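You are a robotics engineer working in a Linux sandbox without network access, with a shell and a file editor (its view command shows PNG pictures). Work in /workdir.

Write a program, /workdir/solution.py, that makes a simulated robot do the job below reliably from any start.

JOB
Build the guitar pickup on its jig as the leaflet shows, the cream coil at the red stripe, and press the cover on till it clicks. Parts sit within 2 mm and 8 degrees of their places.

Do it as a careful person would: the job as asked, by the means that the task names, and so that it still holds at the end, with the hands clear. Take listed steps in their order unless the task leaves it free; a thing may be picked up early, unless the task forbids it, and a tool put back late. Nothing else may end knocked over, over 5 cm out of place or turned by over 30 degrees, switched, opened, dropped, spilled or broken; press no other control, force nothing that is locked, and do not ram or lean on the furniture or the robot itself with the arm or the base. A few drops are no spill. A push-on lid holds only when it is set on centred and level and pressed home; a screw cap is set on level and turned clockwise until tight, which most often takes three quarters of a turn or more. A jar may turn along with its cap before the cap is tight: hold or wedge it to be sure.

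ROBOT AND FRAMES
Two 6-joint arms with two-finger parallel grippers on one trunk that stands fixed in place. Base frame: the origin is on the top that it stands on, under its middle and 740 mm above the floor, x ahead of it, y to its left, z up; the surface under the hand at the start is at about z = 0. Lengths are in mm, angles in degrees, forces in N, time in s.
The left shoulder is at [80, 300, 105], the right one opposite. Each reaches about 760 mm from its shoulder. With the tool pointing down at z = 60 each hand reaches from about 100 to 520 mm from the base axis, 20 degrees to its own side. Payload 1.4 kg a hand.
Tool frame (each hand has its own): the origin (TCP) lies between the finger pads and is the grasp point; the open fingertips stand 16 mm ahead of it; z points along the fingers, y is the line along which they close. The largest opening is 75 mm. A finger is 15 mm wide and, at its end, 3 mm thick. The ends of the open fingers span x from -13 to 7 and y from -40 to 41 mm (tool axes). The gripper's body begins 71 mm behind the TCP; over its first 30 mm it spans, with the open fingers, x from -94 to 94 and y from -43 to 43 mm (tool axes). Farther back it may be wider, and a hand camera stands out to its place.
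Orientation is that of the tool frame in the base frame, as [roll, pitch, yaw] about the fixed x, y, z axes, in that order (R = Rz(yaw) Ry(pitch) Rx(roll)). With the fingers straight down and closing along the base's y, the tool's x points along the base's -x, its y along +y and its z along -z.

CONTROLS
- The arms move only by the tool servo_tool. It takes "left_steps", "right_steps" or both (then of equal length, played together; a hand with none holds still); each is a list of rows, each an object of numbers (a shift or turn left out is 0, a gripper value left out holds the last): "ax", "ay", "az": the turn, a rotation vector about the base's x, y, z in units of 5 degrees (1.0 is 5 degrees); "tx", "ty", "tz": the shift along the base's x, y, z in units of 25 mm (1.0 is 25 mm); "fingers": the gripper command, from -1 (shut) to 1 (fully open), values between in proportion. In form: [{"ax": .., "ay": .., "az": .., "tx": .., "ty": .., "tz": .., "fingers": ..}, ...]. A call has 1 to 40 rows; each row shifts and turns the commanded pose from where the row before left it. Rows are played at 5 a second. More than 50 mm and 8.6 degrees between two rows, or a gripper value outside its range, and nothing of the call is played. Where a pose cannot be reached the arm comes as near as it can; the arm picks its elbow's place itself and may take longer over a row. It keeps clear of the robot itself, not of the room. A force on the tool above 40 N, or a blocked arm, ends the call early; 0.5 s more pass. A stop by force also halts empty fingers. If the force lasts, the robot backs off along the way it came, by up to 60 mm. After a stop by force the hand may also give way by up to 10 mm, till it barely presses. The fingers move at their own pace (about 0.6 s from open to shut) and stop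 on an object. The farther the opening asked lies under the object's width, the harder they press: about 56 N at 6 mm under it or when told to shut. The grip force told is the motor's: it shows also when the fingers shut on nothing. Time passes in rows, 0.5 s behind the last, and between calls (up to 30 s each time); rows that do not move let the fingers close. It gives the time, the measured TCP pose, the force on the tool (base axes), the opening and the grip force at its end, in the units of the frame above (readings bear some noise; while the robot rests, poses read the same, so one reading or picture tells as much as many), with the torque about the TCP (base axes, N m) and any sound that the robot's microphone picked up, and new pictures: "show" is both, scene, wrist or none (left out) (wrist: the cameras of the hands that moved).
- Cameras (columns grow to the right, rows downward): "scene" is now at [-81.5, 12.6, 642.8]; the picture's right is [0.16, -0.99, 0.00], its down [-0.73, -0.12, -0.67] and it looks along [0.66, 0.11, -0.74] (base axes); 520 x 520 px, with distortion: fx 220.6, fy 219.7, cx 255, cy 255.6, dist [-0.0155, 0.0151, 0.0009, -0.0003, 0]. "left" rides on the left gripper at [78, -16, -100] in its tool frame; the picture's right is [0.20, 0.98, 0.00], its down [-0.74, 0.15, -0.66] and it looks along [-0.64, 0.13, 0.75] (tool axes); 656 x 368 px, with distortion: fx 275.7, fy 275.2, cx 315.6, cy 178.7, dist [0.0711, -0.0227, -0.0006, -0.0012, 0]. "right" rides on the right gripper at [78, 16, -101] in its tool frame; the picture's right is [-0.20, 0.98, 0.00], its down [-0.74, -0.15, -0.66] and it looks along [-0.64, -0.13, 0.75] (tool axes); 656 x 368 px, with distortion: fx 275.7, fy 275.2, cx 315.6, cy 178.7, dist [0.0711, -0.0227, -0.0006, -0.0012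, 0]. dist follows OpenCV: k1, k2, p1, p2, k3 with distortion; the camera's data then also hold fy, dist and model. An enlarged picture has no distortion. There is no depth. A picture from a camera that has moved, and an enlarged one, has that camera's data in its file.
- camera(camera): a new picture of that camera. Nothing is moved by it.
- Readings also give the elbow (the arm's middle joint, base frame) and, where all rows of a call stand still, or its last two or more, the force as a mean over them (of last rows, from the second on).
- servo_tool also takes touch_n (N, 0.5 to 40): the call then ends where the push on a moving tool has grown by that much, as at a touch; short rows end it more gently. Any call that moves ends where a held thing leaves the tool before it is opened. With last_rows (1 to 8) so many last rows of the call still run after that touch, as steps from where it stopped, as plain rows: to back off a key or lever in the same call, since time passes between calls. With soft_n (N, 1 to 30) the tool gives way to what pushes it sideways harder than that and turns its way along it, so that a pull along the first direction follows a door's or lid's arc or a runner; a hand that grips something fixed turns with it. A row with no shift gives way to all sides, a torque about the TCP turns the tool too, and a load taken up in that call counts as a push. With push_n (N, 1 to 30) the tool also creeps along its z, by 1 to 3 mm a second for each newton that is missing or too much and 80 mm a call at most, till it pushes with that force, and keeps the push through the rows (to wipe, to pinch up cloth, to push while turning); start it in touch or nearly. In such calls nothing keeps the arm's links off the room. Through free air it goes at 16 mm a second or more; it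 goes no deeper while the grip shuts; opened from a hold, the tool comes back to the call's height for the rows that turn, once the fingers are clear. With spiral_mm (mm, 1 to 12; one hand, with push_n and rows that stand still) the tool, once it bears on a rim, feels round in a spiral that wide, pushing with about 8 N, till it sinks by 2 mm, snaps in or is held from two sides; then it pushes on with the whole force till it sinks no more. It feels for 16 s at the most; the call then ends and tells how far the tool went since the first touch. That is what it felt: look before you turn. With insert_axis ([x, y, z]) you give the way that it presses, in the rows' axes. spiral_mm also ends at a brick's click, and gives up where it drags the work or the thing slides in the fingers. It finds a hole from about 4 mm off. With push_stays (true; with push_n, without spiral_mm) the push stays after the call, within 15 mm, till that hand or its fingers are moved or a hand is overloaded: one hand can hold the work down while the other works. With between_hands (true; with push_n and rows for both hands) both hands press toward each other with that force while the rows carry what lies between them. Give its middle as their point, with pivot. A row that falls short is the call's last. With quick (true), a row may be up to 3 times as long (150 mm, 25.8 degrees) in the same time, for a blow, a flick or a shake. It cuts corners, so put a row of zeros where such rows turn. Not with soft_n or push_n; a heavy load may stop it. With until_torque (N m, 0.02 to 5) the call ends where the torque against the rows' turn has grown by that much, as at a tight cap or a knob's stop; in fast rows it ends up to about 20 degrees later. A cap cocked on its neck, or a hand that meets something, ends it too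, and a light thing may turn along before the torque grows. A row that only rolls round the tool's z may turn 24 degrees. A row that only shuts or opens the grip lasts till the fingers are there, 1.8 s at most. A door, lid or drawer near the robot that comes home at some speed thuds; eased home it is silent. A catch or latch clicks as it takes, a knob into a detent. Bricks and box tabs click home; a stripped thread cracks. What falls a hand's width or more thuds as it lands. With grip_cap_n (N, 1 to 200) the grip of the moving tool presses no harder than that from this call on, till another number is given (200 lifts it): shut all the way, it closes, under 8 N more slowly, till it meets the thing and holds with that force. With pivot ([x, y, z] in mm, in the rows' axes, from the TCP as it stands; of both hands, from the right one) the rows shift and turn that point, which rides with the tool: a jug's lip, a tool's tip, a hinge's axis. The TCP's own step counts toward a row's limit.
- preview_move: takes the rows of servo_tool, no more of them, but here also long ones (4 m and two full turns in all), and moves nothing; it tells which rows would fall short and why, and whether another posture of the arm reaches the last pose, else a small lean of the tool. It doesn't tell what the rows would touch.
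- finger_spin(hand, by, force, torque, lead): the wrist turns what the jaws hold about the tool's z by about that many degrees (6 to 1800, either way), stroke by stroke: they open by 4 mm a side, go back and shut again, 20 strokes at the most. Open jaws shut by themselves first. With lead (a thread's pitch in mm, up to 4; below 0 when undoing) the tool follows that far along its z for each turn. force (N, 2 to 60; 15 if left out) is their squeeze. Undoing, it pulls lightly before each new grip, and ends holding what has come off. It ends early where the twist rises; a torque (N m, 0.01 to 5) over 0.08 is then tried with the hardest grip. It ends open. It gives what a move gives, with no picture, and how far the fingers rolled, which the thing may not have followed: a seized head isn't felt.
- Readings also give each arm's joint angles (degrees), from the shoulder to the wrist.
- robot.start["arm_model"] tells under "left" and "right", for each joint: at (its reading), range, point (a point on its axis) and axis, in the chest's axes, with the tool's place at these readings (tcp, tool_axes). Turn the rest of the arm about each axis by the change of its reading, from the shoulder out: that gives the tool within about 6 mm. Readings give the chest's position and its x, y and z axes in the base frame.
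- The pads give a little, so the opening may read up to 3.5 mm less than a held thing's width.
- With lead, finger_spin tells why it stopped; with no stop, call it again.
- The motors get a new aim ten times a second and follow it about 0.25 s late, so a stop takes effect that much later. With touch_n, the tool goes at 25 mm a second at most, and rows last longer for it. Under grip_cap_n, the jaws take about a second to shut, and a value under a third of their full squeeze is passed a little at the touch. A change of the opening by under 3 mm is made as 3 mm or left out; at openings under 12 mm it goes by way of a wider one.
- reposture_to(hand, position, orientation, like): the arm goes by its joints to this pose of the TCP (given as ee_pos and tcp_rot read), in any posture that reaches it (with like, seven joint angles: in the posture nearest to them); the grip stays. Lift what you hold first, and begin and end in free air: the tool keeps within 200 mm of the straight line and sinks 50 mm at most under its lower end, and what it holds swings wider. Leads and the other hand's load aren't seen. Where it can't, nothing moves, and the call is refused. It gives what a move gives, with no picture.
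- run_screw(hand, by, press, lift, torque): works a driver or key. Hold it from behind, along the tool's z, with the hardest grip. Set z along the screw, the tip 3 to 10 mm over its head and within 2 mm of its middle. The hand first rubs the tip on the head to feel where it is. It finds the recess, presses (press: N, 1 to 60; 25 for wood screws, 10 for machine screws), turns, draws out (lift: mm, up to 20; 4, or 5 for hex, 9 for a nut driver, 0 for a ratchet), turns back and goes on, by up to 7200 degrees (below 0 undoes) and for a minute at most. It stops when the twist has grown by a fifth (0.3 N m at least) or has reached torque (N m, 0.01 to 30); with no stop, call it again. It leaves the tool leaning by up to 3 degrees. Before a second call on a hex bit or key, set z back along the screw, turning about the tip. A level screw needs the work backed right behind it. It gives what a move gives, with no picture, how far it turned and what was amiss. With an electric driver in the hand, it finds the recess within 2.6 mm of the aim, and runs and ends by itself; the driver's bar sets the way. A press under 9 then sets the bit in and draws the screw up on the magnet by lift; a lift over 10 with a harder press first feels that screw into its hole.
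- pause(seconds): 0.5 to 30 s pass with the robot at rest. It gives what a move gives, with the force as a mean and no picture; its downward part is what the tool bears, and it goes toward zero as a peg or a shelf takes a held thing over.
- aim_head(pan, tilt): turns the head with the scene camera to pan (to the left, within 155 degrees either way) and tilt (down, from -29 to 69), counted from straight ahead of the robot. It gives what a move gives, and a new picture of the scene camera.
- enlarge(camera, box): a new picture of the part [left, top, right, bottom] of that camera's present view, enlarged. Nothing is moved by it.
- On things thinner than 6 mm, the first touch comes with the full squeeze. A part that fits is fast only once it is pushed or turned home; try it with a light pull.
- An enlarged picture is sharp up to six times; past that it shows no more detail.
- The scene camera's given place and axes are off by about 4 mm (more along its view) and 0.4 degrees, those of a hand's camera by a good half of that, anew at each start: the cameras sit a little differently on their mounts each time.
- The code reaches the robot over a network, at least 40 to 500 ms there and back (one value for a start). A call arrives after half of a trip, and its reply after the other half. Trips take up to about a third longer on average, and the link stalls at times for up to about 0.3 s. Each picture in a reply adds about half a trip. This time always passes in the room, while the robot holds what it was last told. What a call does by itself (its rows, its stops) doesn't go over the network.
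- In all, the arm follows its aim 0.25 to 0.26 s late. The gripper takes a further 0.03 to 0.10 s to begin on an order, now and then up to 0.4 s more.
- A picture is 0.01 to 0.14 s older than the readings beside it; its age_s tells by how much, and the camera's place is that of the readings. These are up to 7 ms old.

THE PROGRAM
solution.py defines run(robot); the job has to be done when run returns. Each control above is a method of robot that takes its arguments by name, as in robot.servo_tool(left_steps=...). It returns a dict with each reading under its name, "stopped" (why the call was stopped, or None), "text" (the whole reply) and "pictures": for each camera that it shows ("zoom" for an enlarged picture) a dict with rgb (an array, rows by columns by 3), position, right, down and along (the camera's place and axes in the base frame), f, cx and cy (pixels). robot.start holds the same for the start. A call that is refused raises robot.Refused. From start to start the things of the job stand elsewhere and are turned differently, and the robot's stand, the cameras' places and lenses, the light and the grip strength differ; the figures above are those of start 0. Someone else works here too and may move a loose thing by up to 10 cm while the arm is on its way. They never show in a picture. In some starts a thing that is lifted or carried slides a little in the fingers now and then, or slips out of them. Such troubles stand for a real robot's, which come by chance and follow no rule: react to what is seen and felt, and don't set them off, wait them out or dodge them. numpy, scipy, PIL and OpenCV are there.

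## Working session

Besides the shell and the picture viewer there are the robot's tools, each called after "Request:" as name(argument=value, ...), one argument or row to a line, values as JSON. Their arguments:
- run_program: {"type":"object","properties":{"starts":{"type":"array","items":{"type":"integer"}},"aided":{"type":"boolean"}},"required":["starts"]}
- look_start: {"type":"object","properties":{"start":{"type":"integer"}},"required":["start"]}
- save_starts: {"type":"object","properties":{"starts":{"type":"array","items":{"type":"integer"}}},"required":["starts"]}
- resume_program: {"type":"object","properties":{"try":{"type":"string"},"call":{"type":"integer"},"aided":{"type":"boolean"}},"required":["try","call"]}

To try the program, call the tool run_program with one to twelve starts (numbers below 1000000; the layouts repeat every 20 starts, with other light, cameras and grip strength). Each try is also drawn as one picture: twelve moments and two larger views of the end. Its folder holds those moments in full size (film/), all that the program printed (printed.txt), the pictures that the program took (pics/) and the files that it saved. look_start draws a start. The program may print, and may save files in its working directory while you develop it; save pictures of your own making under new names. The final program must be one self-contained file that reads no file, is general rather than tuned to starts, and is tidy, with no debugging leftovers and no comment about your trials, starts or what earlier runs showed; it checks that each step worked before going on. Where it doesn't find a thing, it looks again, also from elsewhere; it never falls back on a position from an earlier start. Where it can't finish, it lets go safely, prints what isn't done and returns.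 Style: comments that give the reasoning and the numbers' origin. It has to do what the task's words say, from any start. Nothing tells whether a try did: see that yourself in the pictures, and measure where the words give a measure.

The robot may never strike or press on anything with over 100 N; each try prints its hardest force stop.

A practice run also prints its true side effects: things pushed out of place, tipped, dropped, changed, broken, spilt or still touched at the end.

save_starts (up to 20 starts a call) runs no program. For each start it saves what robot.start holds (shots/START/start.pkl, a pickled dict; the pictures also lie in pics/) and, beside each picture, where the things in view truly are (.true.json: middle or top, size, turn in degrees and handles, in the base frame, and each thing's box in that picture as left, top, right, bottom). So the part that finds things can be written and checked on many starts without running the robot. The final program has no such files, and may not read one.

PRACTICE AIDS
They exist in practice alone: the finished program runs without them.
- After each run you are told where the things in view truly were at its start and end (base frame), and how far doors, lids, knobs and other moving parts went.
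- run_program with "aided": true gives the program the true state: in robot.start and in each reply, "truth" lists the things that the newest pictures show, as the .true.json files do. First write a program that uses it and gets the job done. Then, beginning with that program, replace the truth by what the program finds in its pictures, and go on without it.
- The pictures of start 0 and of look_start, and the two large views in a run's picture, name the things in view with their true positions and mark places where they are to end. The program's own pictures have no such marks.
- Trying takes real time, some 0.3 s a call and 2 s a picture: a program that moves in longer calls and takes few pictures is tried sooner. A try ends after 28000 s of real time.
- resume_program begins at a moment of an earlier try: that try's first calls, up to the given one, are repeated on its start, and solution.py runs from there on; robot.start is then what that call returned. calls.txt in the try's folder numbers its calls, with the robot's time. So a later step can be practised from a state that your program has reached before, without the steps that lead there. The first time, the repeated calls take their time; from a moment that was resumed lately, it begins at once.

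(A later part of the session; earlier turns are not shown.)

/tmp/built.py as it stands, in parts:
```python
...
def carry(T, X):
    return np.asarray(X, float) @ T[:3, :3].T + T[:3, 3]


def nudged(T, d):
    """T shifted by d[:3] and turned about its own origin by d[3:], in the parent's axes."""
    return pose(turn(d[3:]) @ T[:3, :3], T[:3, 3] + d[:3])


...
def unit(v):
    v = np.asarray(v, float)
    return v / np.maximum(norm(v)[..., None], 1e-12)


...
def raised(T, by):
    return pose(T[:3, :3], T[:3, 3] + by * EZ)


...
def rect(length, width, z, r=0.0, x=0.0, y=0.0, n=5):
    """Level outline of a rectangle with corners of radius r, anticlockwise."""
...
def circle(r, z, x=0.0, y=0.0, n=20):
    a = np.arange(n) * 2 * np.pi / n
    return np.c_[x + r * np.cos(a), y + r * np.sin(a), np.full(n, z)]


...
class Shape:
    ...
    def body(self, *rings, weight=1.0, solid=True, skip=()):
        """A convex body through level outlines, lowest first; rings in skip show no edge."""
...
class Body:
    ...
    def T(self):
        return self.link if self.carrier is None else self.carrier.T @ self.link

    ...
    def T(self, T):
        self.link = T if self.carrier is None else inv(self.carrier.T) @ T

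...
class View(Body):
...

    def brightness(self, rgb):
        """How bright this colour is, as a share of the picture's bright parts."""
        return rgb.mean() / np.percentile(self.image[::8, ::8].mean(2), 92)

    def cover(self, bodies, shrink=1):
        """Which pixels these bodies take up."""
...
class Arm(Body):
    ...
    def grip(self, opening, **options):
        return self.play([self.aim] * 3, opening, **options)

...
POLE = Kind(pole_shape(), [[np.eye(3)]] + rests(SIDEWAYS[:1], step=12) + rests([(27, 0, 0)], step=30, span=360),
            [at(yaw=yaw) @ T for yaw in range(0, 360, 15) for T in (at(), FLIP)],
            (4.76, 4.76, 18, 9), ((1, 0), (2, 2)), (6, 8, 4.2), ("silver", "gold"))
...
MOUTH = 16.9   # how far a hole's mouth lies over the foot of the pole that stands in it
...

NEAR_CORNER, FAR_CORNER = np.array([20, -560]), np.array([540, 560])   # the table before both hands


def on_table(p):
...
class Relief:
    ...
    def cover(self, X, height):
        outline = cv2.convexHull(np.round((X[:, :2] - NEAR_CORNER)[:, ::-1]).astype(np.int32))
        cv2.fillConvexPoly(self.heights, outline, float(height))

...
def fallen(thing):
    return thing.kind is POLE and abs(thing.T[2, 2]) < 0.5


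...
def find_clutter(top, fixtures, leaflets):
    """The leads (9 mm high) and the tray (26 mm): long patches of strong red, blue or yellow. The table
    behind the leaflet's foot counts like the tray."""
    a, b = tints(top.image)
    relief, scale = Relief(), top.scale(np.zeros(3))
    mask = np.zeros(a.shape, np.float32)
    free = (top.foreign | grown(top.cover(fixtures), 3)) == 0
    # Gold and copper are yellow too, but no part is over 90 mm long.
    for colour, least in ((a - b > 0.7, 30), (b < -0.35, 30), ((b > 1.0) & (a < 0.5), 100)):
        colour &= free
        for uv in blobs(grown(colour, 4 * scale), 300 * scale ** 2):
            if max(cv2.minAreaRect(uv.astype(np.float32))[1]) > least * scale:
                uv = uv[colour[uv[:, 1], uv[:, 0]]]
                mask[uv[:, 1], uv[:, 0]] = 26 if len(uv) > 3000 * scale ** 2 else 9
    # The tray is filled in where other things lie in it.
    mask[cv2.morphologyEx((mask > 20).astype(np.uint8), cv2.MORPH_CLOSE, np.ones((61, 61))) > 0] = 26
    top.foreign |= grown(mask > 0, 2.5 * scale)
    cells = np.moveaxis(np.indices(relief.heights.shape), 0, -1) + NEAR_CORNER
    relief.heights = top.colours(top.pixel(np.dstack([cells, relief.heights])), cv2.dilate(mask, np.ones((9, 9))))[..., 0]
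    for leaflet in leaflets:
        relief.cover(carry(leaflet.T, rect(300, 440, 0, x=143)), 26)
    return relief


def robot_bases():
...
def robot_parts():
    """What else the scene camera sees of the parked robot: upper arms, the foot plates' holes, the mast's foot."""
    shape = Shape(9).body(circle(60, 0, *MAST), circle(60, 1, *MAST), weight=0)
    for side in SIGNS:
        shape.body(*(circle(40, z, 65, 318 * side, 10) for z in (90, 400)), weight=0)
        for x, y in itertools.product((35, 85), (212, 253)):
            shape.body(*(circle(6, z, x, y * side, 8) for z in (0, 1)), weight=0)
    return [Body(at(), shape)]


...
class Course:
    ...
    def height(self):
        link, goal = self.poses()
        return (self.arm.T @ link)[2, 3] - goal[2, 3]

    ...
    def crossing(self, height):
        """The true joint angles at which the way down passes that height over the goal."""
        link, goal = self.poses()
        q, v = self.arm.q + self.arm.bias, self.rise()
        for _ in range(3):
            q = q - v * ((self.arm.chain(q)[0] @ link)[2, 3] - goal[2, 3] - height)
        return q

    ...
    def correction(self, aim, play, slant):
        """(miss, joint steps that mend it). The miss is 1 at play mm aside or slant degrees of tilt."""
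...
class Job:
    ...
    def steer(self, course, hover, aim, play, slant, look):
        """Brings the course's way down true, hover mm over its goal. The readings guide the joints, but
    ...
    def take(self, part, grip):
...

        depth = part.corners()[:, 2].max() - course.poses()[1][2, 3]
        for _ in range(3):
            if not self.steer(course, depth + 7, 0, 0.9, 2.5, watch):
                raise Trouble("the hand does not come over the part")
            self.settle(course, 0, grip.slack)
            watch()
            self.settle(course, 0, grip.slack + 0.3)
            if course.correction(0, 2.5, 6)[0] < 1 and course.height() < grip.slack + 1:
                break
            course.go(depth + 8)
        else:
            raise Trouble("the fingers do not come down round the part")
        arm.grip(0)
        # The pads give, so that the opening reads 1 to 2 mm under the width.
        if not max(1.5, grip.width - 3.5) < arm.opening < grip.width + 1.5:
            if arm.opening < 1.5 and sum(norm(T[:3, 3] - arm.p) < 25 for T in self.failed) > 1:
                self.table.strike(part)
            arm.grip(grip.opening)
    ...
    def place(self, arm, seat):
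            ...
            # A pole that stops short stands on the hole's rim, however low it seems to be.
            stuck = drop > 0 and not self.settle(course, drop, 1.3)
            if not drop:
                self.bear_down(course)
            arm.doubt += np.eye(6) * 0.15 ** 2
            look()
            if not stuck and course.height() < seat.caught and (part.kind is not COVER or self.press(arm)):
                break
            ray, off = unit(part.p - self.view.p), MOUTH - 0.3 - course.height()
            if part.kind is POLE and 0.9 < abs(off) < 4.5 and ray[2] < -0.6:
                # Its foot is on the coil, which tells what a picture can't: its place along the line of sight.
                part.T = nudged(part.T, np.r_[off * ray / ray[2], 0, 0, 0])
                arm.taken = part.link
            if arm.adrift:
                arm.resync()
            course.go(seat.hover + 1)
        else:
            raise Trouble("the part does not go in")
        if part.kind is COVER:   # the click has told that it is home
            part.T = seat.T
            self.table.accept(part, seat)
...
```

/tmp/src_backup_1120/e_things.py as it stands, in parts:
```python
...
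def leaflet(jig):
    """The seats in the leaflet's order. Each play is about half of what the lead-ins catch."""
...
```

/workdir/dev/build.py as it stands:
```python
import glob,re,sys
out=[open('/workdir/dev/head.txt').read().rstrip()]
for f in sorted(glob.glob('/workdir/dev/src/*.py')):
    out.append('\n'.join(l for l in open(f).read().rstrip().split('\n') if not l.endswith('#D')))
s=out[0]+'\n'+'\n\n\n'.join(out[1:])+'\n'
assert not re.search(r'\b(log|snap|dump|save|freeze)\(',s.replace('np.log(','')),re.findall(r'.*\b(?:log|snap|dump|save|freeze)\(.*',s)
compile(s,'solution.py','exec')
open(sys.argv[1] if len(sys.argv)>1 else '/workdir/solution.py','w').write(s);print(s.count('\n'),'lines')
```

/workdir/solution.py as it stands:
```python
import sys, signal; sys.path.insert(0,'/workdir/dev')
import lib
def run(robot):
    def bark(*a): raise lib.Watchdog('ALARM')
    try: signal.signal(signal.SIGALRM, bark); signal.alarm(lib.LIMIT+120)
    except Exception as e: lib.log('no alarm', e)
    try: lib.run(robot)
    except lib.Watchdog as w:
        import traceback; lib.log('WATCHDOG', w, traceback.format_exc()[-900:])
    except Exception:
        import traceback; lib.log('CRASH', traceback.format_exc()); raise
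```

```bash
cd /workdir; cat > /tmp/e.py <<'E'
import sys; sys.path.insert(0,'/workdir/dev'); from ed import *
sub('i_job','''        for _ in range(3):
            if not self.steer(course, depth + 7, 0, 0.9, 2.5, watch):''','''        for again in range(3):
            if not self.steer(course, depth + 7, 0, 0.9, 2.5, watch):''')
sub('i_job','''            if course.correction(0, 2.5, 6)[0] < 1 and course.height() < grip.slack + 1:
                break
''','''            astride = course.correction(0, 2.5, 6)[0] < 1
            if astride and course.height() < grip.slack + 1:
                break
            # Fingers that stop under a lying pole's top once more stand on the table: the pole is that much nearer.
            if astride and again and fallen(part) and course.height() < depth:
                part.T = self.view.raised(part.T, course.height())
                log('ON THE TABLE')  #D
                break
''')
sub('i_job','''            ray, off = unit(part.p - self.view.p), MOUTH - 0.3 - course.height()
            if part.kind is POLE and 0.9 < abs(off) < 4.5 and ray[2] < -0.6:
                # Its foot is on the coil, which tells what a picture can't: its place along the line of sight.
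                part.T = nudged(part.T, np.r_[off * ray / ray[2], 0, 0, 0])
''','''            off = MOUTH - 0.3 - course.height()
            if part.kind is POLE and 0.9 < abs(off) < 4.5 and unit(self.view.p - part.p)[2] > 0.6:
                # Its foot is on the coil, which tells what a picture can't: its place along the line of sight.
                part.T = self.view.raised(part.T, off)
''')
sub('c_view','''    def brightness(self, rgb):''','''    def raised(self, T, by):
        """The pose, shifted along the line of sight till it is so much higher."""
        ray = self.p - T[:3, 3]
        return nudged(T, np.r_[by * ray / ray[2], 0, 0, 0])

    def brightness(self, rgb):''')
sub('g_find','''    """The leads (9 mm high) and the tray (26 mm): long patches of strong red, blue or yellow. The table
    behind the leaflet's foot counts like the tray."""''','''    """The leads (9 mm high) and the tray (26 mm): long patches of strong red, blue or yellow. The table
    behind the leaflet's foot counts like the tray, and the foot plates' holes, which look like poles, like leads."""''')
sub('g_find','''        relief.cover(carry(leaflet.T, rect(300, 440, 0, x=143)), 26)
''','''        relief.cover(carry(leaflet.T, rect(300, 440, 0, x=143)), 26)
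    for x, y in FOOT_HOLES:
        relief.cover(circle(14, 0, x, y), 9)
''')
sub('g_find','''        for x, y in itertools.product((35, 85), (212, 253)):
            shape.body(*(circle(6, z, x, y * side, 8) for z in (0, 1)), weight=0)
''','''    for x, y in FOOT_HOLES:
        shape.body(*(circle(6, z, x, y, 8) for z in (0, 1)), weight=0)
''')
sub('g_find','''   # the table before both hands
''','''   # the table before both hands
FOOT_HOLES = list(itertools.product((35, 85), (-253, -212, 212, 253)))   # in the plates that the arms stand on
''')
E
python3 /tmp/e.py; python3 dev/build.py /tmp/built.py; awk 'length>120' /tmp/built.py | wc -l; awk 'length>125{print NR": "length}' /tmp/built.py | tr '\n' ' '; python3 -m pyflakes /tmp/built.py 2>&1 | head; sed -n 1,365p /tmp/built.py
```

```text
2509 lines
22
1501: 128 1534: 131 1759: 132 2043: 129 2433: 133 
python3.13: No module named pyflakes
"""Builds a guitar pickup on its jig, in the leaflet's order: baseplate, magnet, two spacers, the cream coil at the
red stripe and the black one, six silver poles in the cream coil, six gold ones in the black, and the cover.

The scene camera maps the table by fitting edge models of the parts to its pictures. The arms' readings are
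millimetres and degrees off, so the hand's camera finds the hand's true pose from the jig and the boards before
each fine move. Each part is looked at before it is taken, in the fingers and in its place; when a step fails, the
table is mapped anew and the step is tried again.
"""
import itertools
from collections import defaultdict

import cv2
import numpy as np
from scipy.linalg import block_diag
from scipy.spatial.transform import Rotation

EX, EY, EZ = np.eye(3)


# ---------------------------------------------------------------- poses (4 x 4, mm and degrees)

def turn(w):
    """Rotation matrix of a rotation vector given in degrees."""
    return cv2.Rodrigues(np.radians(np.asarray(w, float)))[0]


def turn_of(R):
    return Rotation.from_matrix(R).as_rotvec(degrees=True)


def pose(R=None, p=(0, 0, 0)):
    T = np.eye(4)
    if R is not None:
        T[:3, :3] = R
    T[:3, 3] = p
    return T


def at(x=0.0, y=0.0, z=0.0, yaw=0.0):
    return pose(turn([0, 0, yaw]), (x, y, z))


def inv(T):
    return pose(T[:3, :3].T, -T[:3, :3].T @ T[:3, 3])


def carry(T, X):
    return np.asarray(X, float) @ T[:3, :3].T + T[:3, 3]


def nudged(T, d):
    """T shifted by d[:3] and turned about its own origin by d[3:], in the parent's axes."""
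    return pose(turn(d[3:]) @ T[:3, :3], T[:3, 3] + d[:3])


def offset(A, B):
    """The nudge that takes pose B to pose A."""
    return np.r_[A[:3, 3] - B[:3, 3], turn_of(A[:3, :3] @ B[:3, :3].T)]


def norm(v):
    return np.sqrt(np.square(v).sum(-1))


def cross(a, b):
    return a[..., [1, 2, 0]] * b[..., [2, 0, 1]] - a[..., [2, 0, 1]] * b[..., [1, 2, 0]]


def unit(v):
    v = np.asarray(v, float)
    return v / np.maximum(norm(v)[..., None], 1e-12)


def beside(p, a, b):
    """Distance of a point from the line between a and b."""
    return norm(p - a - np.clip((p - a) @ (b - a) / norm(b - a) ** 2, 0, 1) * (b - a))


def soft(x, none, full):
    return np.clip((x - none) / (full - none), 0, 1)


def angle(u, v):
    return float(np.degrees(np.arccos(np.clip(unit(u) @ unit(v), -1, 1))))


def raised(T, by):
    return pose(T[:3, :3], T[:3, 3] + by * EZ)


def both(R):
    """The rotation R for the shift and the turn of a nudge at once."""
    return block_diag(R, R)


def heading(v):
    return float(np.degrees(np.arctan2(v[1], v[0])))


# ---------------------------------------------------------------- shapes

def rect(length, width, z, r=0.0, x=0.0, y=0.0, n=5):
    """Level outline of a rectangle with corners of radius r, anticlockwise."""
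    out = []
    for k, (sx, sy) in enumerate(((1, 1), (-1, 1), (-1, -1), (1, -1))):
        for a in np.radians(90 * k + (np.linspace(0, 90, n) if r else np.zeros(1))):
            out.append((x + sx * (length / 2 - r) + r * np.cos(a), y + sy * (width / 2 - r) + r * np.sin(a), z))
    return np.array(out)


def circle(r, z, x=0.0, y=0.0, n=20):
    a = np.arange(n) * 2 * np.pi / n
    return np.c_[x + r * np.cos(a), y + r * np.sin(a), np.full(n, z)]


def stadium(length, width, z, n=13):
    a = np.radians(np.linspace(-90, 90, n))
    half = np.c_[(length - width) / 2 + width / 2 * np.cos(a), width / 2 * np.sin(a), np.full(n, z)]
    return np.r_[half, half * [-1, -1, 1]]


class Shape:
    """Convex solids (which hide things and are kept clear of) and points along visible edges.

    An edge point has its place, its direction, the normals of the two faces that meet there, a
    weight, whether the edge is smooth (it then shows only as part of the outline) and the edge's number.
    A patch is a point on a face with the colour that it has."""

    def __init__(self, step):
        self.step, self.solids, self.balls, self.radius = step, [], np.zeros((0, 4)), 0.0
        self.edges, self.corners, self.patches = np.zeros((0, 15)), np.zeros((0, 3)), np.zeros((0, 4))

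    def _edge(self, a, b, n1, n2, weight, smooth):
        length = norm(b - a)
        n = max(1, int(length / self.step + 0.47))
        X = a + (np.arange(n)[:, None] + 0.5) / n * (b - a)
        rest = np.r_[unit(b - a), n1, n2, weight * min(1.0, length / self.step), smooth, len(self.edges)]
        self.edges = np.r_[self.edges, np.c_[X, np.tile(rest, (n, 1))]]

    def body(self, *rings, weight=1.0, solid=True, skip=()):
        """A convex body through level outlines, lowest first; rings in skip show no edge."""
        n = len(rings[0])
        sides = []
        for lo, hi in zip(rings, rings[1:]):
            sides.append(unit(cross(np.roll(hi, -1, 0) - lo, hi - np.roll(lo, -1, 0))))
        faces = [np.tile(-EZ, (n, 1))] + sides + [np.tile(EZ, (n, 1))]
        for k, ring in enumerate(rings if weight else ()):
            for i in range(n):
                if k not in skip:
                    n1, n2 = faces[k][i], faces[k + 1][i]
                    self._edge(ring[i], ring[(i + 1) % n], n1, n2, weight, n1 @ n2 > 0.9)
                if k and norm(ring[i] - rings[k - 1][i]) > 1.75:
                    n1, n2 = faces[k][i - 1], faces[k][i]
                    self._edge(rings[k - 1][i], ring[i], n1, n2, weight, n1 @ n2 > 0.8)
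        V = np.vstack(rings)
        self.corners = np.r_[self.corners, V]
        self.radius = float(norm(self.corners).max())
        if solid:
            A = np.vstack(sides + [-EZ, EZ])
            self.solids.append((A, (A @ V.T).max(1), V))
            self.balls = np.r_[self.balls, [[*(V.max(0) + V.min(0)) / 2, norm(np.ptp(V, axis=0)) / 2]]]
        return self

    def block(self, length, width, z0, z1, x=0.0, y=0.0, **how):
        return self.body(rect(length, width, z0, x=x, y=y), rect(length, width, z1, x=x, y=y), **how)

    def line(self, a, b, n1, n2, weight=1.0):
        self._edge(a, b, n1, n2, weight, False)

    def mark(self, ring, normal=EZ, weight=1.0):
        """A closed line on a face: a hole's rim or a painted patch."""
        for a, b in zip(ring, np.roll(ring, -1, 0)):
            self.line(a, b, normal, normal, weight)
        return self

    def paint(self, ring, colour):
        """Patches of that colour along a closed line."""
        for a, b in zip(ring, np.roll(ring, -1, 0)):
            X = np.linspace(a, b, int(norm(b - a) / (1.5 * self.step)) + 1, endpoint=False)
            self.patches = np.r_[self.patches, np.c_[X + 0.1 * EZ, np.full(len(X), colour)]]
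        return self

    def gap(self, X):
        """Distance of points from the solids, below 0 inside (too small off edges and corners)."""
        return np.min([(X @ A.T - b).max(1) for A, b, _ in self.solids], axis=0)

    def hides(self, eye, X, margin):
        """Which points lie behind a solid, as seen from the eye; the solids are grown by margin."""
        D = X - eye
        hidden = np.zeros(len(X), bool)
        middles = self.balls[:, :3] - eye
        grazed = norm(middles) ** 2 - (unit(D) @ middles.T) ** 2 < (self.balls[:, 3] + 2 + margin) ** 2
        for k in np.flatnonzero(grazed.any(0)):
            A, b, near = *self.solids[k][:2], grazed[:, k] & ~hidden
            rate = D[near] @ A.T
            rate[np.abs(rate) < 1e-9] = 1e-9
            t = (b + margin - A @ eye) / rate
            hidden[near] = np.where(rate < 0, t, 0).max(1) < np.where(rate > 0, t, 1).min(1).clip(None, 1)
        return hidden


class Body:
    """Something with a pose T. It may ride on a carrier; link is then its pose on that."""

    def __init__(self, link, shape=None, carrier=None):
        self.link, self.shape, self.carrier = link, shape, carrier

    @property
    def T(self):
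        return self.link if self.carrier is None else self.carrier.T @ self.link

    @T.setter
    def T(self, T):
        self.link = T if self.carrier is None else inv(self.carrier.T) @ T

    @property
    def p(self):
        return self.T[:3, 3]

    def ride(self, carrier):
        T = self.T
        self.carrier = carrier
        self.T = T

    def corners(self):
        return carry(self.T, self.shape.corners)

    def gap(self, X):
        """Distance of points from the body, as far as it is under 12 mm."""
        gap, near = np.full(len(X), 99.0), np.flatnonzero(norm(X - self.p) < self.shape.radius + 12)
        if len(near):
            gap[near] = self.shape.gap(carry(inv(self.T), X[near]))
        return gap

    def skin(self):
        """Some hundred points on the body's edges and on its solids' upper and lower faces."""
        E = self.shape.edges
        faces = [V + (V.mean(0) - V) * [k, k, 0] for _, _, V in self.shape.solids[:2] for k in (0.5, 1)]
        return carry(self.T, np.vstack([E[::len(E) // 250 + 1, :3]] + faces))


# ---------------------------------------------------------------- the parts
# All sizes were measured by fitting these models to close pictures taken from several sides.
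# x runs along a part's length and z up; the jig's red stripe is on its -y side.

SIGNS = (1, -1)
CORNERS = list(itertools.product(SIGNS, SIGNS))
GREY, WOOD, GREEN, RED = range(8, 12)   # a view's colour maps come after its eight edge maps


def jig_shape():
    s = Shape(2.0)
    s.body(rect(124, 75.4, 0), rect(124, 75.4, 13), rect(122.6, 74, 13.65), skip=(0,), weight=0.4)
    s.block(104, 51.8, 13.65, 21.7)
    s.body(rect(64.6, 29.5, 21.7), rect(64.6, 29.5, 30.7), rect(62.5, 27.4, 32))
    s.mark(rect(90, 8.3, 13.75, y=-31.75), weight=0.5)
    s.paint(rect(85, 3, 13.65, y=-31.75), RED).paint(rect(99, 47, 21.7), WOOD)
    s.paint(rect(112, 55, 13.65, y=2.5)[[0, 1, 2, 1, 0, 3]], GREY)
    for k in SIGNS:
        s.body(*(circle(r, z, 39 * k, n=12) for r, z in ((1.3, 21.7), (1.3, 26), (0.4, 28.1))))
    return s


def board_shape():
    s = Shape(3.0).block(189, 169, 0, BOARD_TOP, skip=(0,), weight=0.3).mark(rect(180, 160, BOARD_TOP))
    s.paint(rect(174, 154, BOARD_TOP), GREEN).paint(rect(184.5, 164.5, BOARD_TOP), WOOD)
    return s.paint(rect(199, 179, 0), GREY)


def coil_board_shape():
    s = board_shape()
    for length, width, top, x, y in ((54, 20, 27.6, -40, 45), (36, 8, 20, 45, 45),
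                                     (30, 8.6, 20, 45, -5), (30, 8.6, 20, 45, -50)):
        s.block(length, width, BOARD_TOP, top, x, y, skip=(0,))
    for y in (-5, -50):   # the spacers' blocks tell which way round the board lies
        s.paint(rect(26, 2, 20, x=45, y=y), WOOD).paint(rect(26, 2, BOARD_TOP, x=-45, y=y), GREEN)
    return s


def pole_board_shape():
    s = board_shape()
    s.body(rect(164, 72, BOARD_TOP, 3.3, y=-35.5), rect(164, 72, 20.1, 3.3, y=-35.5))
    s.paint(rect(158, 66, 20.1, y=-35.5), WOOD).paint(rect(170, 78, BOARD_TOP, y=-35.5), GREEN)
    for x, y in RACK_HOLES:
        s.mark(circle(2.68, 20.1, x, y, 8), weight=3)
    return s


def baseplate_shape():
    """The origin is on the plate's upper face."""
    s = Shape(1.2).block(68, 36.1, -1.2, 0, weight=0)
    ear = np.array([(32.8, -6), (41, -6), (42.4, -5.4), (43, -4), (43, 4), (42.4, 5.4), (41, 6), (32.8, 6)])

    def stud(length, width, taper, x, y):
        s.body(rect(length, width, 0, x=x, y=y), rect(length - taper, width - taper, 2.1, x=x, y=y), weight=0.4)

    for k in SIGNS:
        s.block(48, 1.2, 0, 1.9, y=17.45 * k, skip=(0,), weight=0.6)
        s.block(60, 1, -4.9, -1.2, y=17.5 * k, skip=(1,), weight=0.6)
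        s.block(1.2, 12, -10.8, -1.2, x=33.4 * k, skip=(1,))
        s.body(*(np.c_[k * ear, np.full(8, z)] for z in (-10.8, -9.6)))
        s.mark(circle(1.65, -9.6, 39 * k, n=12), weight=2)
        stud(2.15, 8.2, 1.3, 30.4 * k, 0)
        s.line(np.array([34 * k, -18, 0]), np.array([34 * k, 18, 0]), EZ, k * EX)
    for a, b in CORNERS:
        # Between the corners the plate's side is flush with the rim and the skirt, and shows no edge.
        s.line(np.array([24 * a, 17.9 * b, 0]), np.array([34 * a, 17.9 * b, 0]), EZ, b * EY, 0.6)
        s.body(*(circle(r, z, 20 * a, 9 * b, 12) for r, z in ((1.1, 0), (1.1, 8.7), (0.33, 10.75))), weight=1.5)
        stud(3.7, 5.7, 1.9, 10 * a, 9.4 * b)
        stud(2.35, 3.5, 1.3, 29.5 * a, 14.75 * b)
    return s


def bobbin_shape():
    s = Shape(1.2)
    s.body(stadium(66.7, 17.3, 4.05), stadium(66.7, 17.3, 5.52))
    s.body(stadium(66.7, 17.3, -5.52), stadium(66.7, 17.3, -4.05))
    s.body(stadium(65.5, 16.1, -4.05), stadium(65.5, 16.1, 4.05), weight=0.4)
    for side in SIGNS:
        for x in HOLES:
            s.mark(circle(2.54, 5.52 * side, x, n=14), side * EZ)
        for k in SIGNS:
            s.mark(circle(1.33, 5.52 * side, 20 * k, n=8), side * EZ)
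    return s


def cover_shape():
    """A frame: its outline gives the edges, its four walls and its rim are the solids."""
    h = 9.77
    s = Shape(1.5).body(rect(71, 39, -h, 2.1), rect(71, 39, h, 2.1), solid=False)
    s.mark(rect(63, 32, h, 6, n=7))
    foot = rect(69, 37, -h)
    for a, b in zip(foot, np.roll(foot, -1, 0)):
        s.line(a, b, *[cross(EZ, unit(b - a))] * 2, weight=0.5)
    for k in SIGNS:
        s.block(69, 1, -h, h, y=19 * k, weight=0).block(1, 37, -h, h, x=35 * k, weight=0)
        s.block(69, 3.5, h - 0.8, h, y=17.75 * k, weight=0).block(4, 37, h - 0.8, h, x=33.5 * k, weight=0)
    return s


def pole_shape():
    s = Shape(0.7).body(*(circle(r, z) for r, z in ((1.8, -9), (2.38, -8.38), (2.38, 8.38), (1.8, 9))))
    s.edges[np.abs(s.edges[:, 2]) < 8.3, 12] = 0.55   # its side mirrors what is round it, so its ends show best
    return s


def finger_shape(side):
    """In tool axes with the grip shut: a wedge whose edge is straight on the camera's side."""
    def ring(back, thick):
        far = FINGER_EDGE - 11 - 0.92 * min(back, 36.5)
        return rect(FINGER_EDGE - far, thick - 0.4, TIP - back, x=(FINGER_EDGE + far) / 2, y=side * (thick + 0.4) / 2)
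    s = Shape(1.0).body(ring(27.3, 8.15), ring(1, 3.35), ring(0, 2.6), skip=(0, 1))
    s.body(ring(36.5, 11.7), ring(27.3, 8.15), skip=(0, 1))
    return s.body(ring(87, 28), ring(36.5, 11.7), weight=0)


BOARD_TOP = 12.0
HOLES = 10.0 * (np.arange(6) - 2.5)
RACK_HOLES = list(itertools.product(2.6 * HOLES, (-55.5, -15.5)))
TIP = 16.0            # the fingertips, along the tool's z
FINGER_EDGE = 5.5     # the fingers' straight edge, along the tool's x
FINGERS = [finger_shape(side) for side in SIGNS]
PALM = Shape(1.0).block(100, 190, -110, -66, x=-44, weight=0)   # the gripper's body, as far as it hides things
```

```bash
cd /workdir; sed -n 366,735p /tmp/built.py; awk 'length>120{print NR": "$0}' /tmp/built.py
```

```text
# ---------------------------------------------------------------- pictures

class View(Body):
    """A picture without distortion. Its pose is the camera's: x right, y down, z ahead."""

    def __init__(self, picture):
        self.f, self.c = picture["f"], np.array([picture["cx"], picture["cy"]], float)
        rgb = np.ascontiguousarray(picture["rgb"], np.uint8)
        if picture.get("dist") is not None:
            K = np.array([[self.f, 0, self.c[0]], [0, picture["fy"], self.c[1]], [0, 0, 1]])
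            square = K.copy()
            square[1, 1] = self.f
            maps = cv2.initUndistortRectifyMap(K, np.asarray(picture["dist"], float), None, square,
                                               rgb.shape[1::-1], cv2.CV_32FC1)
            rgb = cv2.remap(rgb, *maps, cv2.INTER_CUBIC, borderMode=cv2.BORDER_REPLICATE)
        self.rgb = rgb
        self.size = np.array(rgb.shape[1::-1])
        self.foreign = np.zeros(rgb.shape[:2], np.uint8)   # pixels known to show no part
        self.image = cv2.GaussianBlur(rgb.astype(np.float32), (0, 0), 0.7)
        axes = np.array([picture["right"], picture["down"], picture["along"]], float).T
        self.told = pose(Rotation.from_matrix(axes).as_matrix(), picture["position"])
        super().__init__(self.told)

    def pixel(self, X):
        Y = carry(inv(self.T), X)
        return self.c + self.f * Y[..., :2] / np.maximum(Y[..., 2:], 1.0)

    def ray(self, uv):
        d = (np.asarray(uv, float) - self.c) / self.f
        return np.concatenate([d, np.ones_like(d[..., :1])], -1) @ self.T[:3, :3].T

    def on_level(self, uv, z):
        d = self.ray(uv)
        return self.T[:3, 3] + d * ((z - self.T[2, 3]) / d[..., 2])[..., None]

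    def holds(self, uv, border=3):
        return np.all((uv >= border) & (uv < self.size - border), axis=-1)

    def sees(self, X, border=3):
        return self.holds(self.pixel(X), border) & ((X - self.p) @ self.T[:3, 2] > 30)

    def scale(self, X):
        """Pixels to the millimetre at that place."""
        return self.f / max(1.0, (X - self.T[:3, 3]) @ self.T[:3, 2])

    def shows(self, body):
        """Whether any of the body may lie in the picture."""
        depth = (body.p - self.p) @ self.T[:3, 2]
        r = 1.5 * body.shape.radius
        return depth > -r and (depth < r or self.holds(self.pixel(body.p), -r * self.f / (depth - r / 2)))

    def box(self, X, least):
        """A box of the picture's own shape round these points, at least that wide."""
        uv = np.array([[0, 0], self.size]) if X is None else self.pixel(X).clip(0, self.size)
        share = min(1.0, max(least / self.size[0], *((np.ptp(uv, axis=0) + 8) / self.size)))
        corner = ((uv.min(0) + uv.max(0) - share * self.size) / 2).clip(0, (1 - share) * self.size)
        return [int(v) for v in np.r_[corner, corner + share * self.size]]

    def colours(self, uv, image=None):
        uv = np.asarray(uv, np.float32)
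        flat = uv.reshape(-1, 2)
        pad = np.zeros((-len(flat) % 512, 2), np.float32)
        out = cv2.remap(self.image if image is None else image, np.r_[flat, pad].reshape(-1, 512, 2), None,
                        cv2.INTER_LINEAR, borderMode=cv2.BORDER_REPLICATE)
        return out.reshape(len(flat) + len(pad), -1)[:len(flat)].reshape(uv.shape[:-1] + (-1,))

    def raised(self, T, by):
        """The pose, shifted along the line of sight till it is so much higher."""
        ray = self.p - T[:3, 3]
        return nudged(T, np.r_[by * ray / ray[2], 0, 0, 0])

    def brightness(self, rgb):
        """How bright this colour is, as a share of the picture's bright parts."""
        return rgb.mean() / np.percentile(self.image[::8, ::8].mean(2), 92)

    def cover(self, bodies, shrink=1):
        """Which pixels these bodies take up."""
        mask = np.zeros(np.round(self.size[::-1] / shrink).astype(int), np.uint8)
        for body in bodies:
            for _, _, corners in body.shape.solids:
                uv = ((self.pixel(carry(body.T, corners)) + 0.5) / shrink - 0.5).clip(-9999, 9999)
                cv2.fillConvexPoly(mask, cv2.convexHull(np.round(uv).astype(np.int32)), 1)
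        return mask

    def maps(self, shrink, blind=(), unseen=0.0):
        """Twelve maps from 0 to 1: how clearly an edge crosses each of eight directions, and the four
        colours. Where the blind bodies hide the view they have the value unseen."""
        small = cv2.resize(self.image, None, fx=1 / shrink, fy=1 / shrink, interpolation=cv2.INTER_AREA)
        light = cv2.GaussianBlur(small, (0, 0), 1.5).mean(2) + DARK
        gx, gy = (cv2.Sobel(small, cv2.CV_32F, k, 1 - k) / 8 for k in (1, 0))
        xx, xy, yy = (cv2.GaussianBlur((a * b).mean(2), (0, 0), 0.6) / light ** 2
                      for a, b in ((gx, gx), (gx, gy), (gy, gy)))
        out = []
        for a in np.arange(8) * np.pi / 8:
            across = float(np.cos(2 * a)) * (xx - yy) + float(2 * np.sin(2 * a)) * xy
            out.append(np.maximum(across, 0) / (xx + yy + CLEAR_EDGE ** 2))
        out = np.array(out + colour_shares(small), np.float32)
        out[:, cv2.dilate(self.cover(blind, shrink), np.ones((3, 3))) > 0] = unseen
        return out


def tints(rgb):
    """(redness, yellowness): log ratios of red to green and of green to blue, which shadows leave alone."""
    c = np.log(rgb + 4.0)
    return c[..., 0] - c[..., 1], c[..., 1] - c[..., 2]


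def colour_shares(rgb):
    """Grey has the tints (0.08, 0.07), wood (0.3, 0.45), the mats (-0.45, 0.3), the stripe (1.1, 0.15);
    the cameras' casts shift them by 0.06."""
    a, b = tints(rgb)
    green, red = soft(-a, 0.08, 0.25), soft(a - b, 0.3, 0.55)
    wood = soft(b, 0.2, 0.33) * (1 - green) * (1 - red)
    return [1 - wood - green - red, wood, green, red]


UNSEEN = 0.4         # a map's value where it sees nothing: between a miss and a match
DARK = 30.0          # grey levels added to the brightness that contrast is divided by: shadows are grainy
FAINT_EDGE = 0.008   # contrast per pixel that the grain alone seldom reaches
CLEAR_EDGE = 0.025   # contrast per pixel from which an edge counts in full


def seen_rows(view, body, screens=(), most=500, border=3):
    """The rows of the body's edge points that the view can show; screens are (body, margin) of what
    may stand in the way."""
    shape, T, E = body.shape, body.T, body.shape.edges
    eye = carry(inv(T), view.p)
    ray = unit(eye - E[:, :3])
    a, b = (ray * E[:, 6:9]).sum(1), (ray * E[:, 9:12]).sum(1)
    rows = np.flatnonzero(np.where(E[:, 13] > 0, a * b < 0, np.maximum(a, b) > 0.1))
    X = carry(T, E[rows, :3])
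    rows = rows[view.sees(X, border)]
    if len(rows) > most:
        rows = rows[np.linspace(0, len(rows) - 1, most).astype(int)]
    rows = rows[~shape.hides(eye, E[rows, :3], -0.08)]
    X = carry(T, E[rows, :3])
    keep = ~hidden(view, X, [screen for screen in screens if screen[0] is not body])
    return rows[keep]


def hidden(view, X, screens):
    out = np.zeros(len(X), bool)
    for body, margin in screens if len(X) else ():
        back = inv(body.T)
        out |= body.shape.hides(carry(back, view.p), carry(back, X), margin)
    return out


def projected(view, body, rows):
    """Pixels of these edge points, and their edges' normals in the picture."""
    T, E = body.T, body.shape.edges[rows]
    X = carry(T, E[:, :3])
    uv = view.pixel(X)
    return uv, unit(view.pixel(X + 0.2 * E[:, 3:6] @ T[:3, :3].T) - uv)[:, ::-1] * [1, -1]


def seen_edges(view, body, screens=(), most=500):
    rows = seen_rows(view, body, screens, most)
    return rows, *projected(view, body, rows)


def edges_near(view, uv, normal, reach):
    """The three best edges within reach pixels along each normal: (distances, clearness 0 to 1)."""
    s = np.arange(-np.ceil(reach) - 2, np.ceil(reach) + 2.1)
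    side = normal[:, ::-1] * [1, -1]
    P = uv[:, None, None] + s[None, :, None, None] * normal[:, None, None] \
        + np.array([-1.3, 0, 1.3])[None, None, :, None] * side[:, None, None]
    line = view.colours(P).mean(2)
    slope = norm(line[:, 2:] - line[:, :-2]) / (2 * 3 ** 0.5)
    lo, mid, hi = slope[:, :-2], slope[:, 1:-1], slope[:, 2:]
    contrast = mid / (line[:, 2:-2].mean(2) + DARK)
    clear = np.where((mid >= lo) & (mid > hi) & (contrast > FAINT_EDGE),
                     contrast ** 2 / (contrast ** 2 + CLEAR_EDGE ** 2), 0)
    where = s[2:-2] + 0.5 * (lo - hi) / np.minimum(lo - 2 * mid + hi, -1e-6)
    best = np.argsort(-clear * np.exp(-0.5 * (s[2:-2] / reach) ** 2), axis=1)[:, :3]
    return np.take_along_axis(where, best, 1), np.take_along_axis(clear, best, 1)


def seen_patches(view, body, screens, border=3):
    P = body.shape.patches
    X = carry(body.T, P[:, :3])
    keep = view.sees(X, border)
    keep[keep] = ~hidden(view, X[keep], [(body, -0.08)] + [screen for screen in screens if screen[0] is not body])
    return X[keep], P[keep, 3].astype(int)


def way_of(normal):
    """The edge map that shows edges with these normals."""
    return np.round(np.arctan2(normal[:, 1], normal[:, 0]) / (np.pi / 8)).astype(int) % 8


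def template(view, bodies, screens, most=150, border=3):
    """What the bodies should look like: (points, the map that each should be high in, weights)."""
    parts = [(np.zeros((0, 3)), np.zeros(0, int), np.zeros(0))]
    for body in bodies:
        rows = seen_rows(view, body, screens, most, border)
        way = way_of(projected(view, body, rows)[1])
        parts.append((carry(body.T, body.shape.edges[rows, :3]), way, body.shape.edges[rows, 12]))
        X, colour = seen_patches(view, body, screens, border)
        parts.append((X, colour, np.ones(len(X))))
    return [np.concatenate(part) for part in zip(*parts)]


def share_in_sight(view, body, screens):
    return template(view, [body], screens, 200)[2].sum() / (template(view, [body], (), 200)[2].sum() + 1e-6)


def shift_scores(maps, uv, which, weight, reach, shrink):
    """How well (0 to 1) a template fits the maps at each shift up to reach pixels."""
    r = int(np.ceil(reach / shrink))
    total = np.zeros((2 * r + 1, 2 * r + 1), np.float32)
    for k, (u, v), w in zip(which, np.round((uv + 0.5) / shrink - 0.5).astype(int), weight.tolist()):
        patch = maps[k, max(v - r, 0):max(v + r + 1, 0), max(u - r, 0):max(u + r + 1, 0)]
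        total[max(r - v, 0):, max(r - u, 0):][:patch.shape[0], :patch.shape[1]] += w * patch
    return total / max(weight.sum(), 1e-6)


def peaks(scores, most, least=0.0):
    """(score, column, row) of the highest local maxima."""
    v, u = np.nonzero((scores >= cv2.dilate(scores, np.ones((5, 5)))) & (scores > least))
    return [(float(scores[v[k], u[k]]), u[k], v[k]) for k in np.argsort(-scores[v, u])[:most]]


def spread(shift, tilt, yaw=None, height=None):
    """Covariance of a nudge from its standard deviations."""
    return np.diag(np.square([shift, shift, shift if height is None else height,
                              tilt, tilt, tilt if yaw is None else yaw])).astype(float)


class Fit:
    """Fits the poses of the free bodies to the pictures' edges by Gauss-Newton, and moves them there.

    free gives each body's covariance about the pose that it has in priors, or else has now; it may
    hold a view's carrier. sights are (view, body, screens), and reaches the search widths in pixels,
    one for each round. share and count then tell, for each body, what part of its visible edge the
    pictures confirm and how much is visible; cov has the free bodies' new covariances."""

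    def __init__(self, free, sights, reaches=(6, 4, 2.5, 2), priors=None):
        self.share, self.count, self.cov = defaultdict(float), defaultdict(float), dict(free)
        self.slot = {body: slice(6 * k, 6 * k + 6) for k, body in enumerate(free)}
        priors = {body: body.T for body in free} | (priors or {})
        stiff = block_diag(*(np.linalg.inv(cov) for cov in free.values()))
        if not sights:
            return
        for k, reach in enumerate(reaches):
            if k % 3 == 0:
                seen = [seen_rows(*sight) for sight in sights]
            terms = [self._terms(view, body, rows, reach) for (view, body, _), rows in zip(sights, seen)]
            slope, where, clear, weight, shared = (np.concatenate(part) for part in zip(*terms))
            if not len(slope):
                return
            first = np.flatnonzero(shared)
            away = np.concatenate([offset(body.T, priors[body]) for body in free])
            d = np.zeros(len(away))
            for width in (0.7 * reach, 0.5 * reach, 0.35 * reach, 0.35 * reach):
                miss = where - (slope @ d)[:, None]
                liking = clear / (1 + (miss / max(width, 0.6)) ** 2) ** 2
                pick = liking.argmax(1)[:, None]
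                miss, liking = (np.take_along_axis(x, pick, 1)[:, 0] for x in (miss, liking))
                w = weight * liking / max(1.2, width) ** 2
                # The points of one straight edge share an error, which more points do not average out.
                A = np.c_[slope, miss]
                sums = np.add.reduceat(A * w[:, None], first)
                N = (A.T * w) @ A - (sums.T / (np.add.reduceat(w, first) + shared[first] ** -2)) @ sums
                H = N[:-1, :-1] + stiff
                d += np.linalg.solve(H, N[:-1, -1] - stiff @ (away + d))
            for body, slot in self.slot.items():
                body.T = nudged(body.T, d[slot])
        cov = np.linalg.inv(H)
        self.cov = {body: cov[slot, slot] for body, slot in self.slot.items()}
        for (_, body, _), (slope, where, clear, weight, _) in zip(sights, terms):
            hit = np.minimum(1, 2 * clear) * np.exp(-0.5 * ((where - (slope @ d)[:, None]) / 0.8) ** 2)
            self.share[body] += weight @ hit.max(1)
            self.count[body] += weight.sum()
        for body, count in self.count.items():
            self.share[body] /= max(count, 1.0)

    def _terms(self, view, body, rows, reach):
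        """Per edge point: how the nudges move it across its edge, the edges near it, its weight and,
        at each edge's first point, the edge's own error in pixels (0.08 mm, more for a vague edge)."""
        slope, E = np.zeros((len(rows), 6 * len(self.slot))), body.shape.edges[rows]
        if not len(rows):
            return slope, np.zeros((0, 3)), np.zeros((0, 3)), np.zeros(0), np.zeros(0)
        uv, normal = projected(view, body, rows)
        X = carry(body.T, E[:, :3])
        Y = carry(inv(view.T), X)
        g = np.c_[normal, -(normal * Y[:, :2]).sum(1) / Y[:, 2]] * (view.f / Y[:, 2:]) @ view.T[:3, :3].T
        for mover, sign in ((body, 1), (view, -1), (view.carrier, -1)):
            if mover in self.slot:
                slope[:, self.slot[mover]] = sign * np.c_[g, np.radians(cross(X - mover.p, g))]
        shared = np.hypot(0.2, 0.08 / E[:, 12].clip(0.25, 1) * view.f / Y[:, 2]) * (np.diff(E[:, 14], prepend=-1) != 0)
        return slope, *edges_near(view, uv, normal, reach), E[:, 12], shared


def guesses(view, mover, cov, bodies, screens):
    """Poses of the mover, within cov of the present one, at which the bodies roughly fit the picture.

    A crowd of poses improves by differential evolution, on finer and finer maps."""
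    prior, sign, root = mover.T, 1 if mover in bodies else -1, np.linalg.cholesky(cov)
    # What rides with the camera stays in place in the picture, and so is masked there.
    blind = [body for body, _ in screens if view.carrier is body.carrier is not None and body not in bodies]
    screens = [screen for screen in screens if screen[0] not in blind]
    rng = np.random.default_rng(0)
    crowd = np.zeros((1, 6))

    def pixels(Z, X):
        d, back = sign * Z @ root.T, view.T[:3, :3].T
        R = back @ Rotation.from_rotvec(d[:, 3:], degrees=True).as_matrix()
        shift = ((d[:, :3] + prior[:3, 3] - view.p) @ back.T) if sign > 0 else \
            (R @ d[:, :3, None])[..., 0] + back @ (prior[:3, 3] - view.p)
        Y = R.astype(np.float32) @ (X - prior[:3, 3]).T.astype(np.float32) + shift[..., None].astype(np.float32)
        return Y[:, :2] * (view.f / np.maximum(Y[:, 2:], 10)) + view.c[:, None].astype(np.float32)

    X = template(view, bodies, screens, 20)[0]
    reach = 2.5 * np.median(pixels(rng.normal(0, 1.3, (40, 6)), X).std(0).max(0)) if len(X) > 5 else 0
    if reach < 5:
        return [prior]
    X, which, weight = template(view, bodies, screens, 150, -0.6 * min(reach, 60))
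    some = rng.permutation(len(X))[:400]
    X, which, weight = X[some], which[some], (weight[some] / weight[some].sum()).astype(np.float32)
    for shrink in [k for k in (8, 4) if k < reach / 3] + [2]:
        maps = np.pad(view.maps(shrink, blind, UNSEEN), ((0, 0), (1, 1), (1, 1)), constant_values=UNSEEN)

        def score(Z):
            u, v = ((pixels(Z, X) + 0.5) / shrink + 1).astype(np.int32).transpose(1, 0, 2)
            found = maps[which, v.clip(0, maps.shape[1] - 1), u.clip(0, maps.shape[2] - 1)]
            return found @ weight - 0.002 * np.square(Z).sum(1)

        crowd = np.r_[crowd[:70], rng.normal(0, 1, (1200, 6)) * rng.uniform(0.5, 1.6, (1200, 1))]
        value = score(crowd)
        order = np.argsort(-value)[:120]
        crowd, value = crowd[order], value[order]
        for _ in range(10):
            a, b, c = rng.integers(len(crowd), size=(3, len(crowd)))
            leaders = crowd[np.argsort(-value)[a // 4]]
            step = rng.uniform(0.2, 0.8, (len(crowd), 1))
            new = crowd + step * (crowd[b] - crowd[c] + (leaders - crowd) * (a % 2)[:, None])
            new_value = score(new)
            crowd, value = np.where((new_value > value)[:, None], new, crowd), np.maximum(new_value, value)
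    order = np.argsort(-value)[:40]
    uv, out = pixels(crowd[order], X), []
    for k in range(len(order)):
        if value[order[k]] > value.max() - 0.05 and all(np.abs(uv[k] - uv[j]).mean() > 3 for j in out):
            out.append(k)
    return [nudged(prior, root @ crowd[order[k]]) for k in out[:3]] + [prior] * (sign > 0)


def agreement(view, bodies, screens, fit):
    """How much (0 to 1) of the fitted bodies' edges and colours the picture confirms."""
    hits, count = sum(fit.share[b] * fit.count[b] for b in bodies), sum(fit.count[b] for b in bodies)
    for body in bodies:
        X, colour = seen_patches(view, body, screens)
        if len(X):
            hits += np.array(colour_shares(view.colours(view.pixel(X))))[colour - GREY, np.arange(len(X))].sum()
            count += len(X)
    return hits / max(count, 10)


def seek(view, mover, cov, bodies, screens, others=None):
    """Like Fit for one view, but from as far off as cov allows.

    The mover is the camera, its carrier or the one body; others are further free bodies."""
    priors, sights = {mover: mover.T}, [(view, body, screens) for body in bodies]
    starts, tried = guesses(view, mover, cov, bodies, screens), []
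    for mover.T in starts if len(starts) > 1 else ():
        fit = Fit({mover: cov}, sights, (9, 6, 4, 2.5), priors)
        tried.append((agreement(view, bodies, screens, fit), mover.T))
    mover.T = max(tried, key=lambda t: t[0])[1] if tried else starts[0]
    return Fit({mover: cov} | (others or {}), sights, (4, 2.5, 2) if tried else (8, 5, 3.5, 2.5, 2, 2), priors)

857:         rows, ends, todo = [], [self.aim], [q.clip(self.limits[:, 0] + 0.3, self.limits[:, 1] - 0.3) for q in aims[::-1]]
939:             self.band[k] = np.clip(self.band[k] + np.clip(0.5 * short[j], -0.3, 0.3), 0.2, 3.0 if j == SHOULDER else 2.0)
1081:         return part.kind is self.kind and (self.colour in (None, part.colour) or part.sure < LIKELY and not part.checked)
1322:         return np.linspace(values.min(), values.max() - w, int(np.ceil((np.ptp(values) - 6) / (w - 6)))).astype(int).tolist()
1426:             cv2.polylines(mask, lines[(way - k + 1) % 8 < 3], False, 1, int(np.clip(2 * view.scale(body.p) / shrink, 3, 7)))
1479:     zones = [clear & zone for zone in (middle & (np.abs(along) < 8), ~middle, middle & (along > 10), middle & (along < -10))]
1483:     within, *around = (shift_scores(maps, view.pixel(X[zone]), way, np.ones(zone.sum()), 2.5 * view.scale(pole.p), shrink)
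1501:         sides = [shift_scores(maps, view.pixel(X[side]), which[side], weight[side], 0, shrink).item() for side in (left, ~left)]
1534:         rgb = shown(circle(1.0, 9 * np.sign(up), n=8) if abs(up) > 0.7 else np.vstack([circle(1.4, z, n=6) for z in range(-7, 8)]))
1663:     relief.heights = top.colours(top.pixel(np.dstack([cells, relief.heights])), cv2.dilate(mask, np.ones((9, 9))))[..., 0]
1723:         gaps = {other: other.gap(part.skin()).min() for other in self.loose if other is not part and other.sure > LIKELY}
1735:         the table where some are not found or are known to be lacking. Tells whether the jig and the boards were found."""
1759:                 parts = detect(top, kind, cells_round(board.p, rings), 55, self.resting(), most + extra, self.clutter, (), expected)
1801:         old = [part for part in self.loose if part.kind is kind and norm((part.p - place)[:2]) < reach + kind.shape.radius]
1829:             if len(spots) < 3 and np.ptp(ground) < 0.5 and ground.max() < 14 and all(norm(p - s[:2]) > 60 for s in spots):
1981:         if bare and min(fit.count[plate.part], fit.count[jig]) > 100 and fit.share[plate.part] < 0.3 < fit.share[jig] / 2:
2013:         fit = self.look(arm, part.p + circle(part.shape.radius + 14, 0), 280, sought=None if part.kind is POLE else part)
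2043:             tips = [(k * roll, 0, 0) for roll in (8, 18) for k in SIGNS] + [(0, k * pitch, 0) for pitch in (3, 7) for k in SIGNS]
2153:             for twist, lean, back in ((across, 0, 0), (0, 0, 0), (0, 15, 20), (0, -20, -15), (0, 25, 60), (0, -30, -40)):
2156:                 if q is not None and q[ELBOW] > 14 and min(arm.room(q), clearance(carry(T, X), self.table.walls).min()) > 11:
2405:         options = [(part, True, 0) for part in parts if seat.takes(part) and (part.kind is POLE or abs(part.T[2, 2]) > 0.7)]
2433:         if norm(offset(part.T, before)[3:]) > 8 or pose_cost(arm, T, grip.opening, self.table.bodies(), grip.lenience + 0.4) is None:
```

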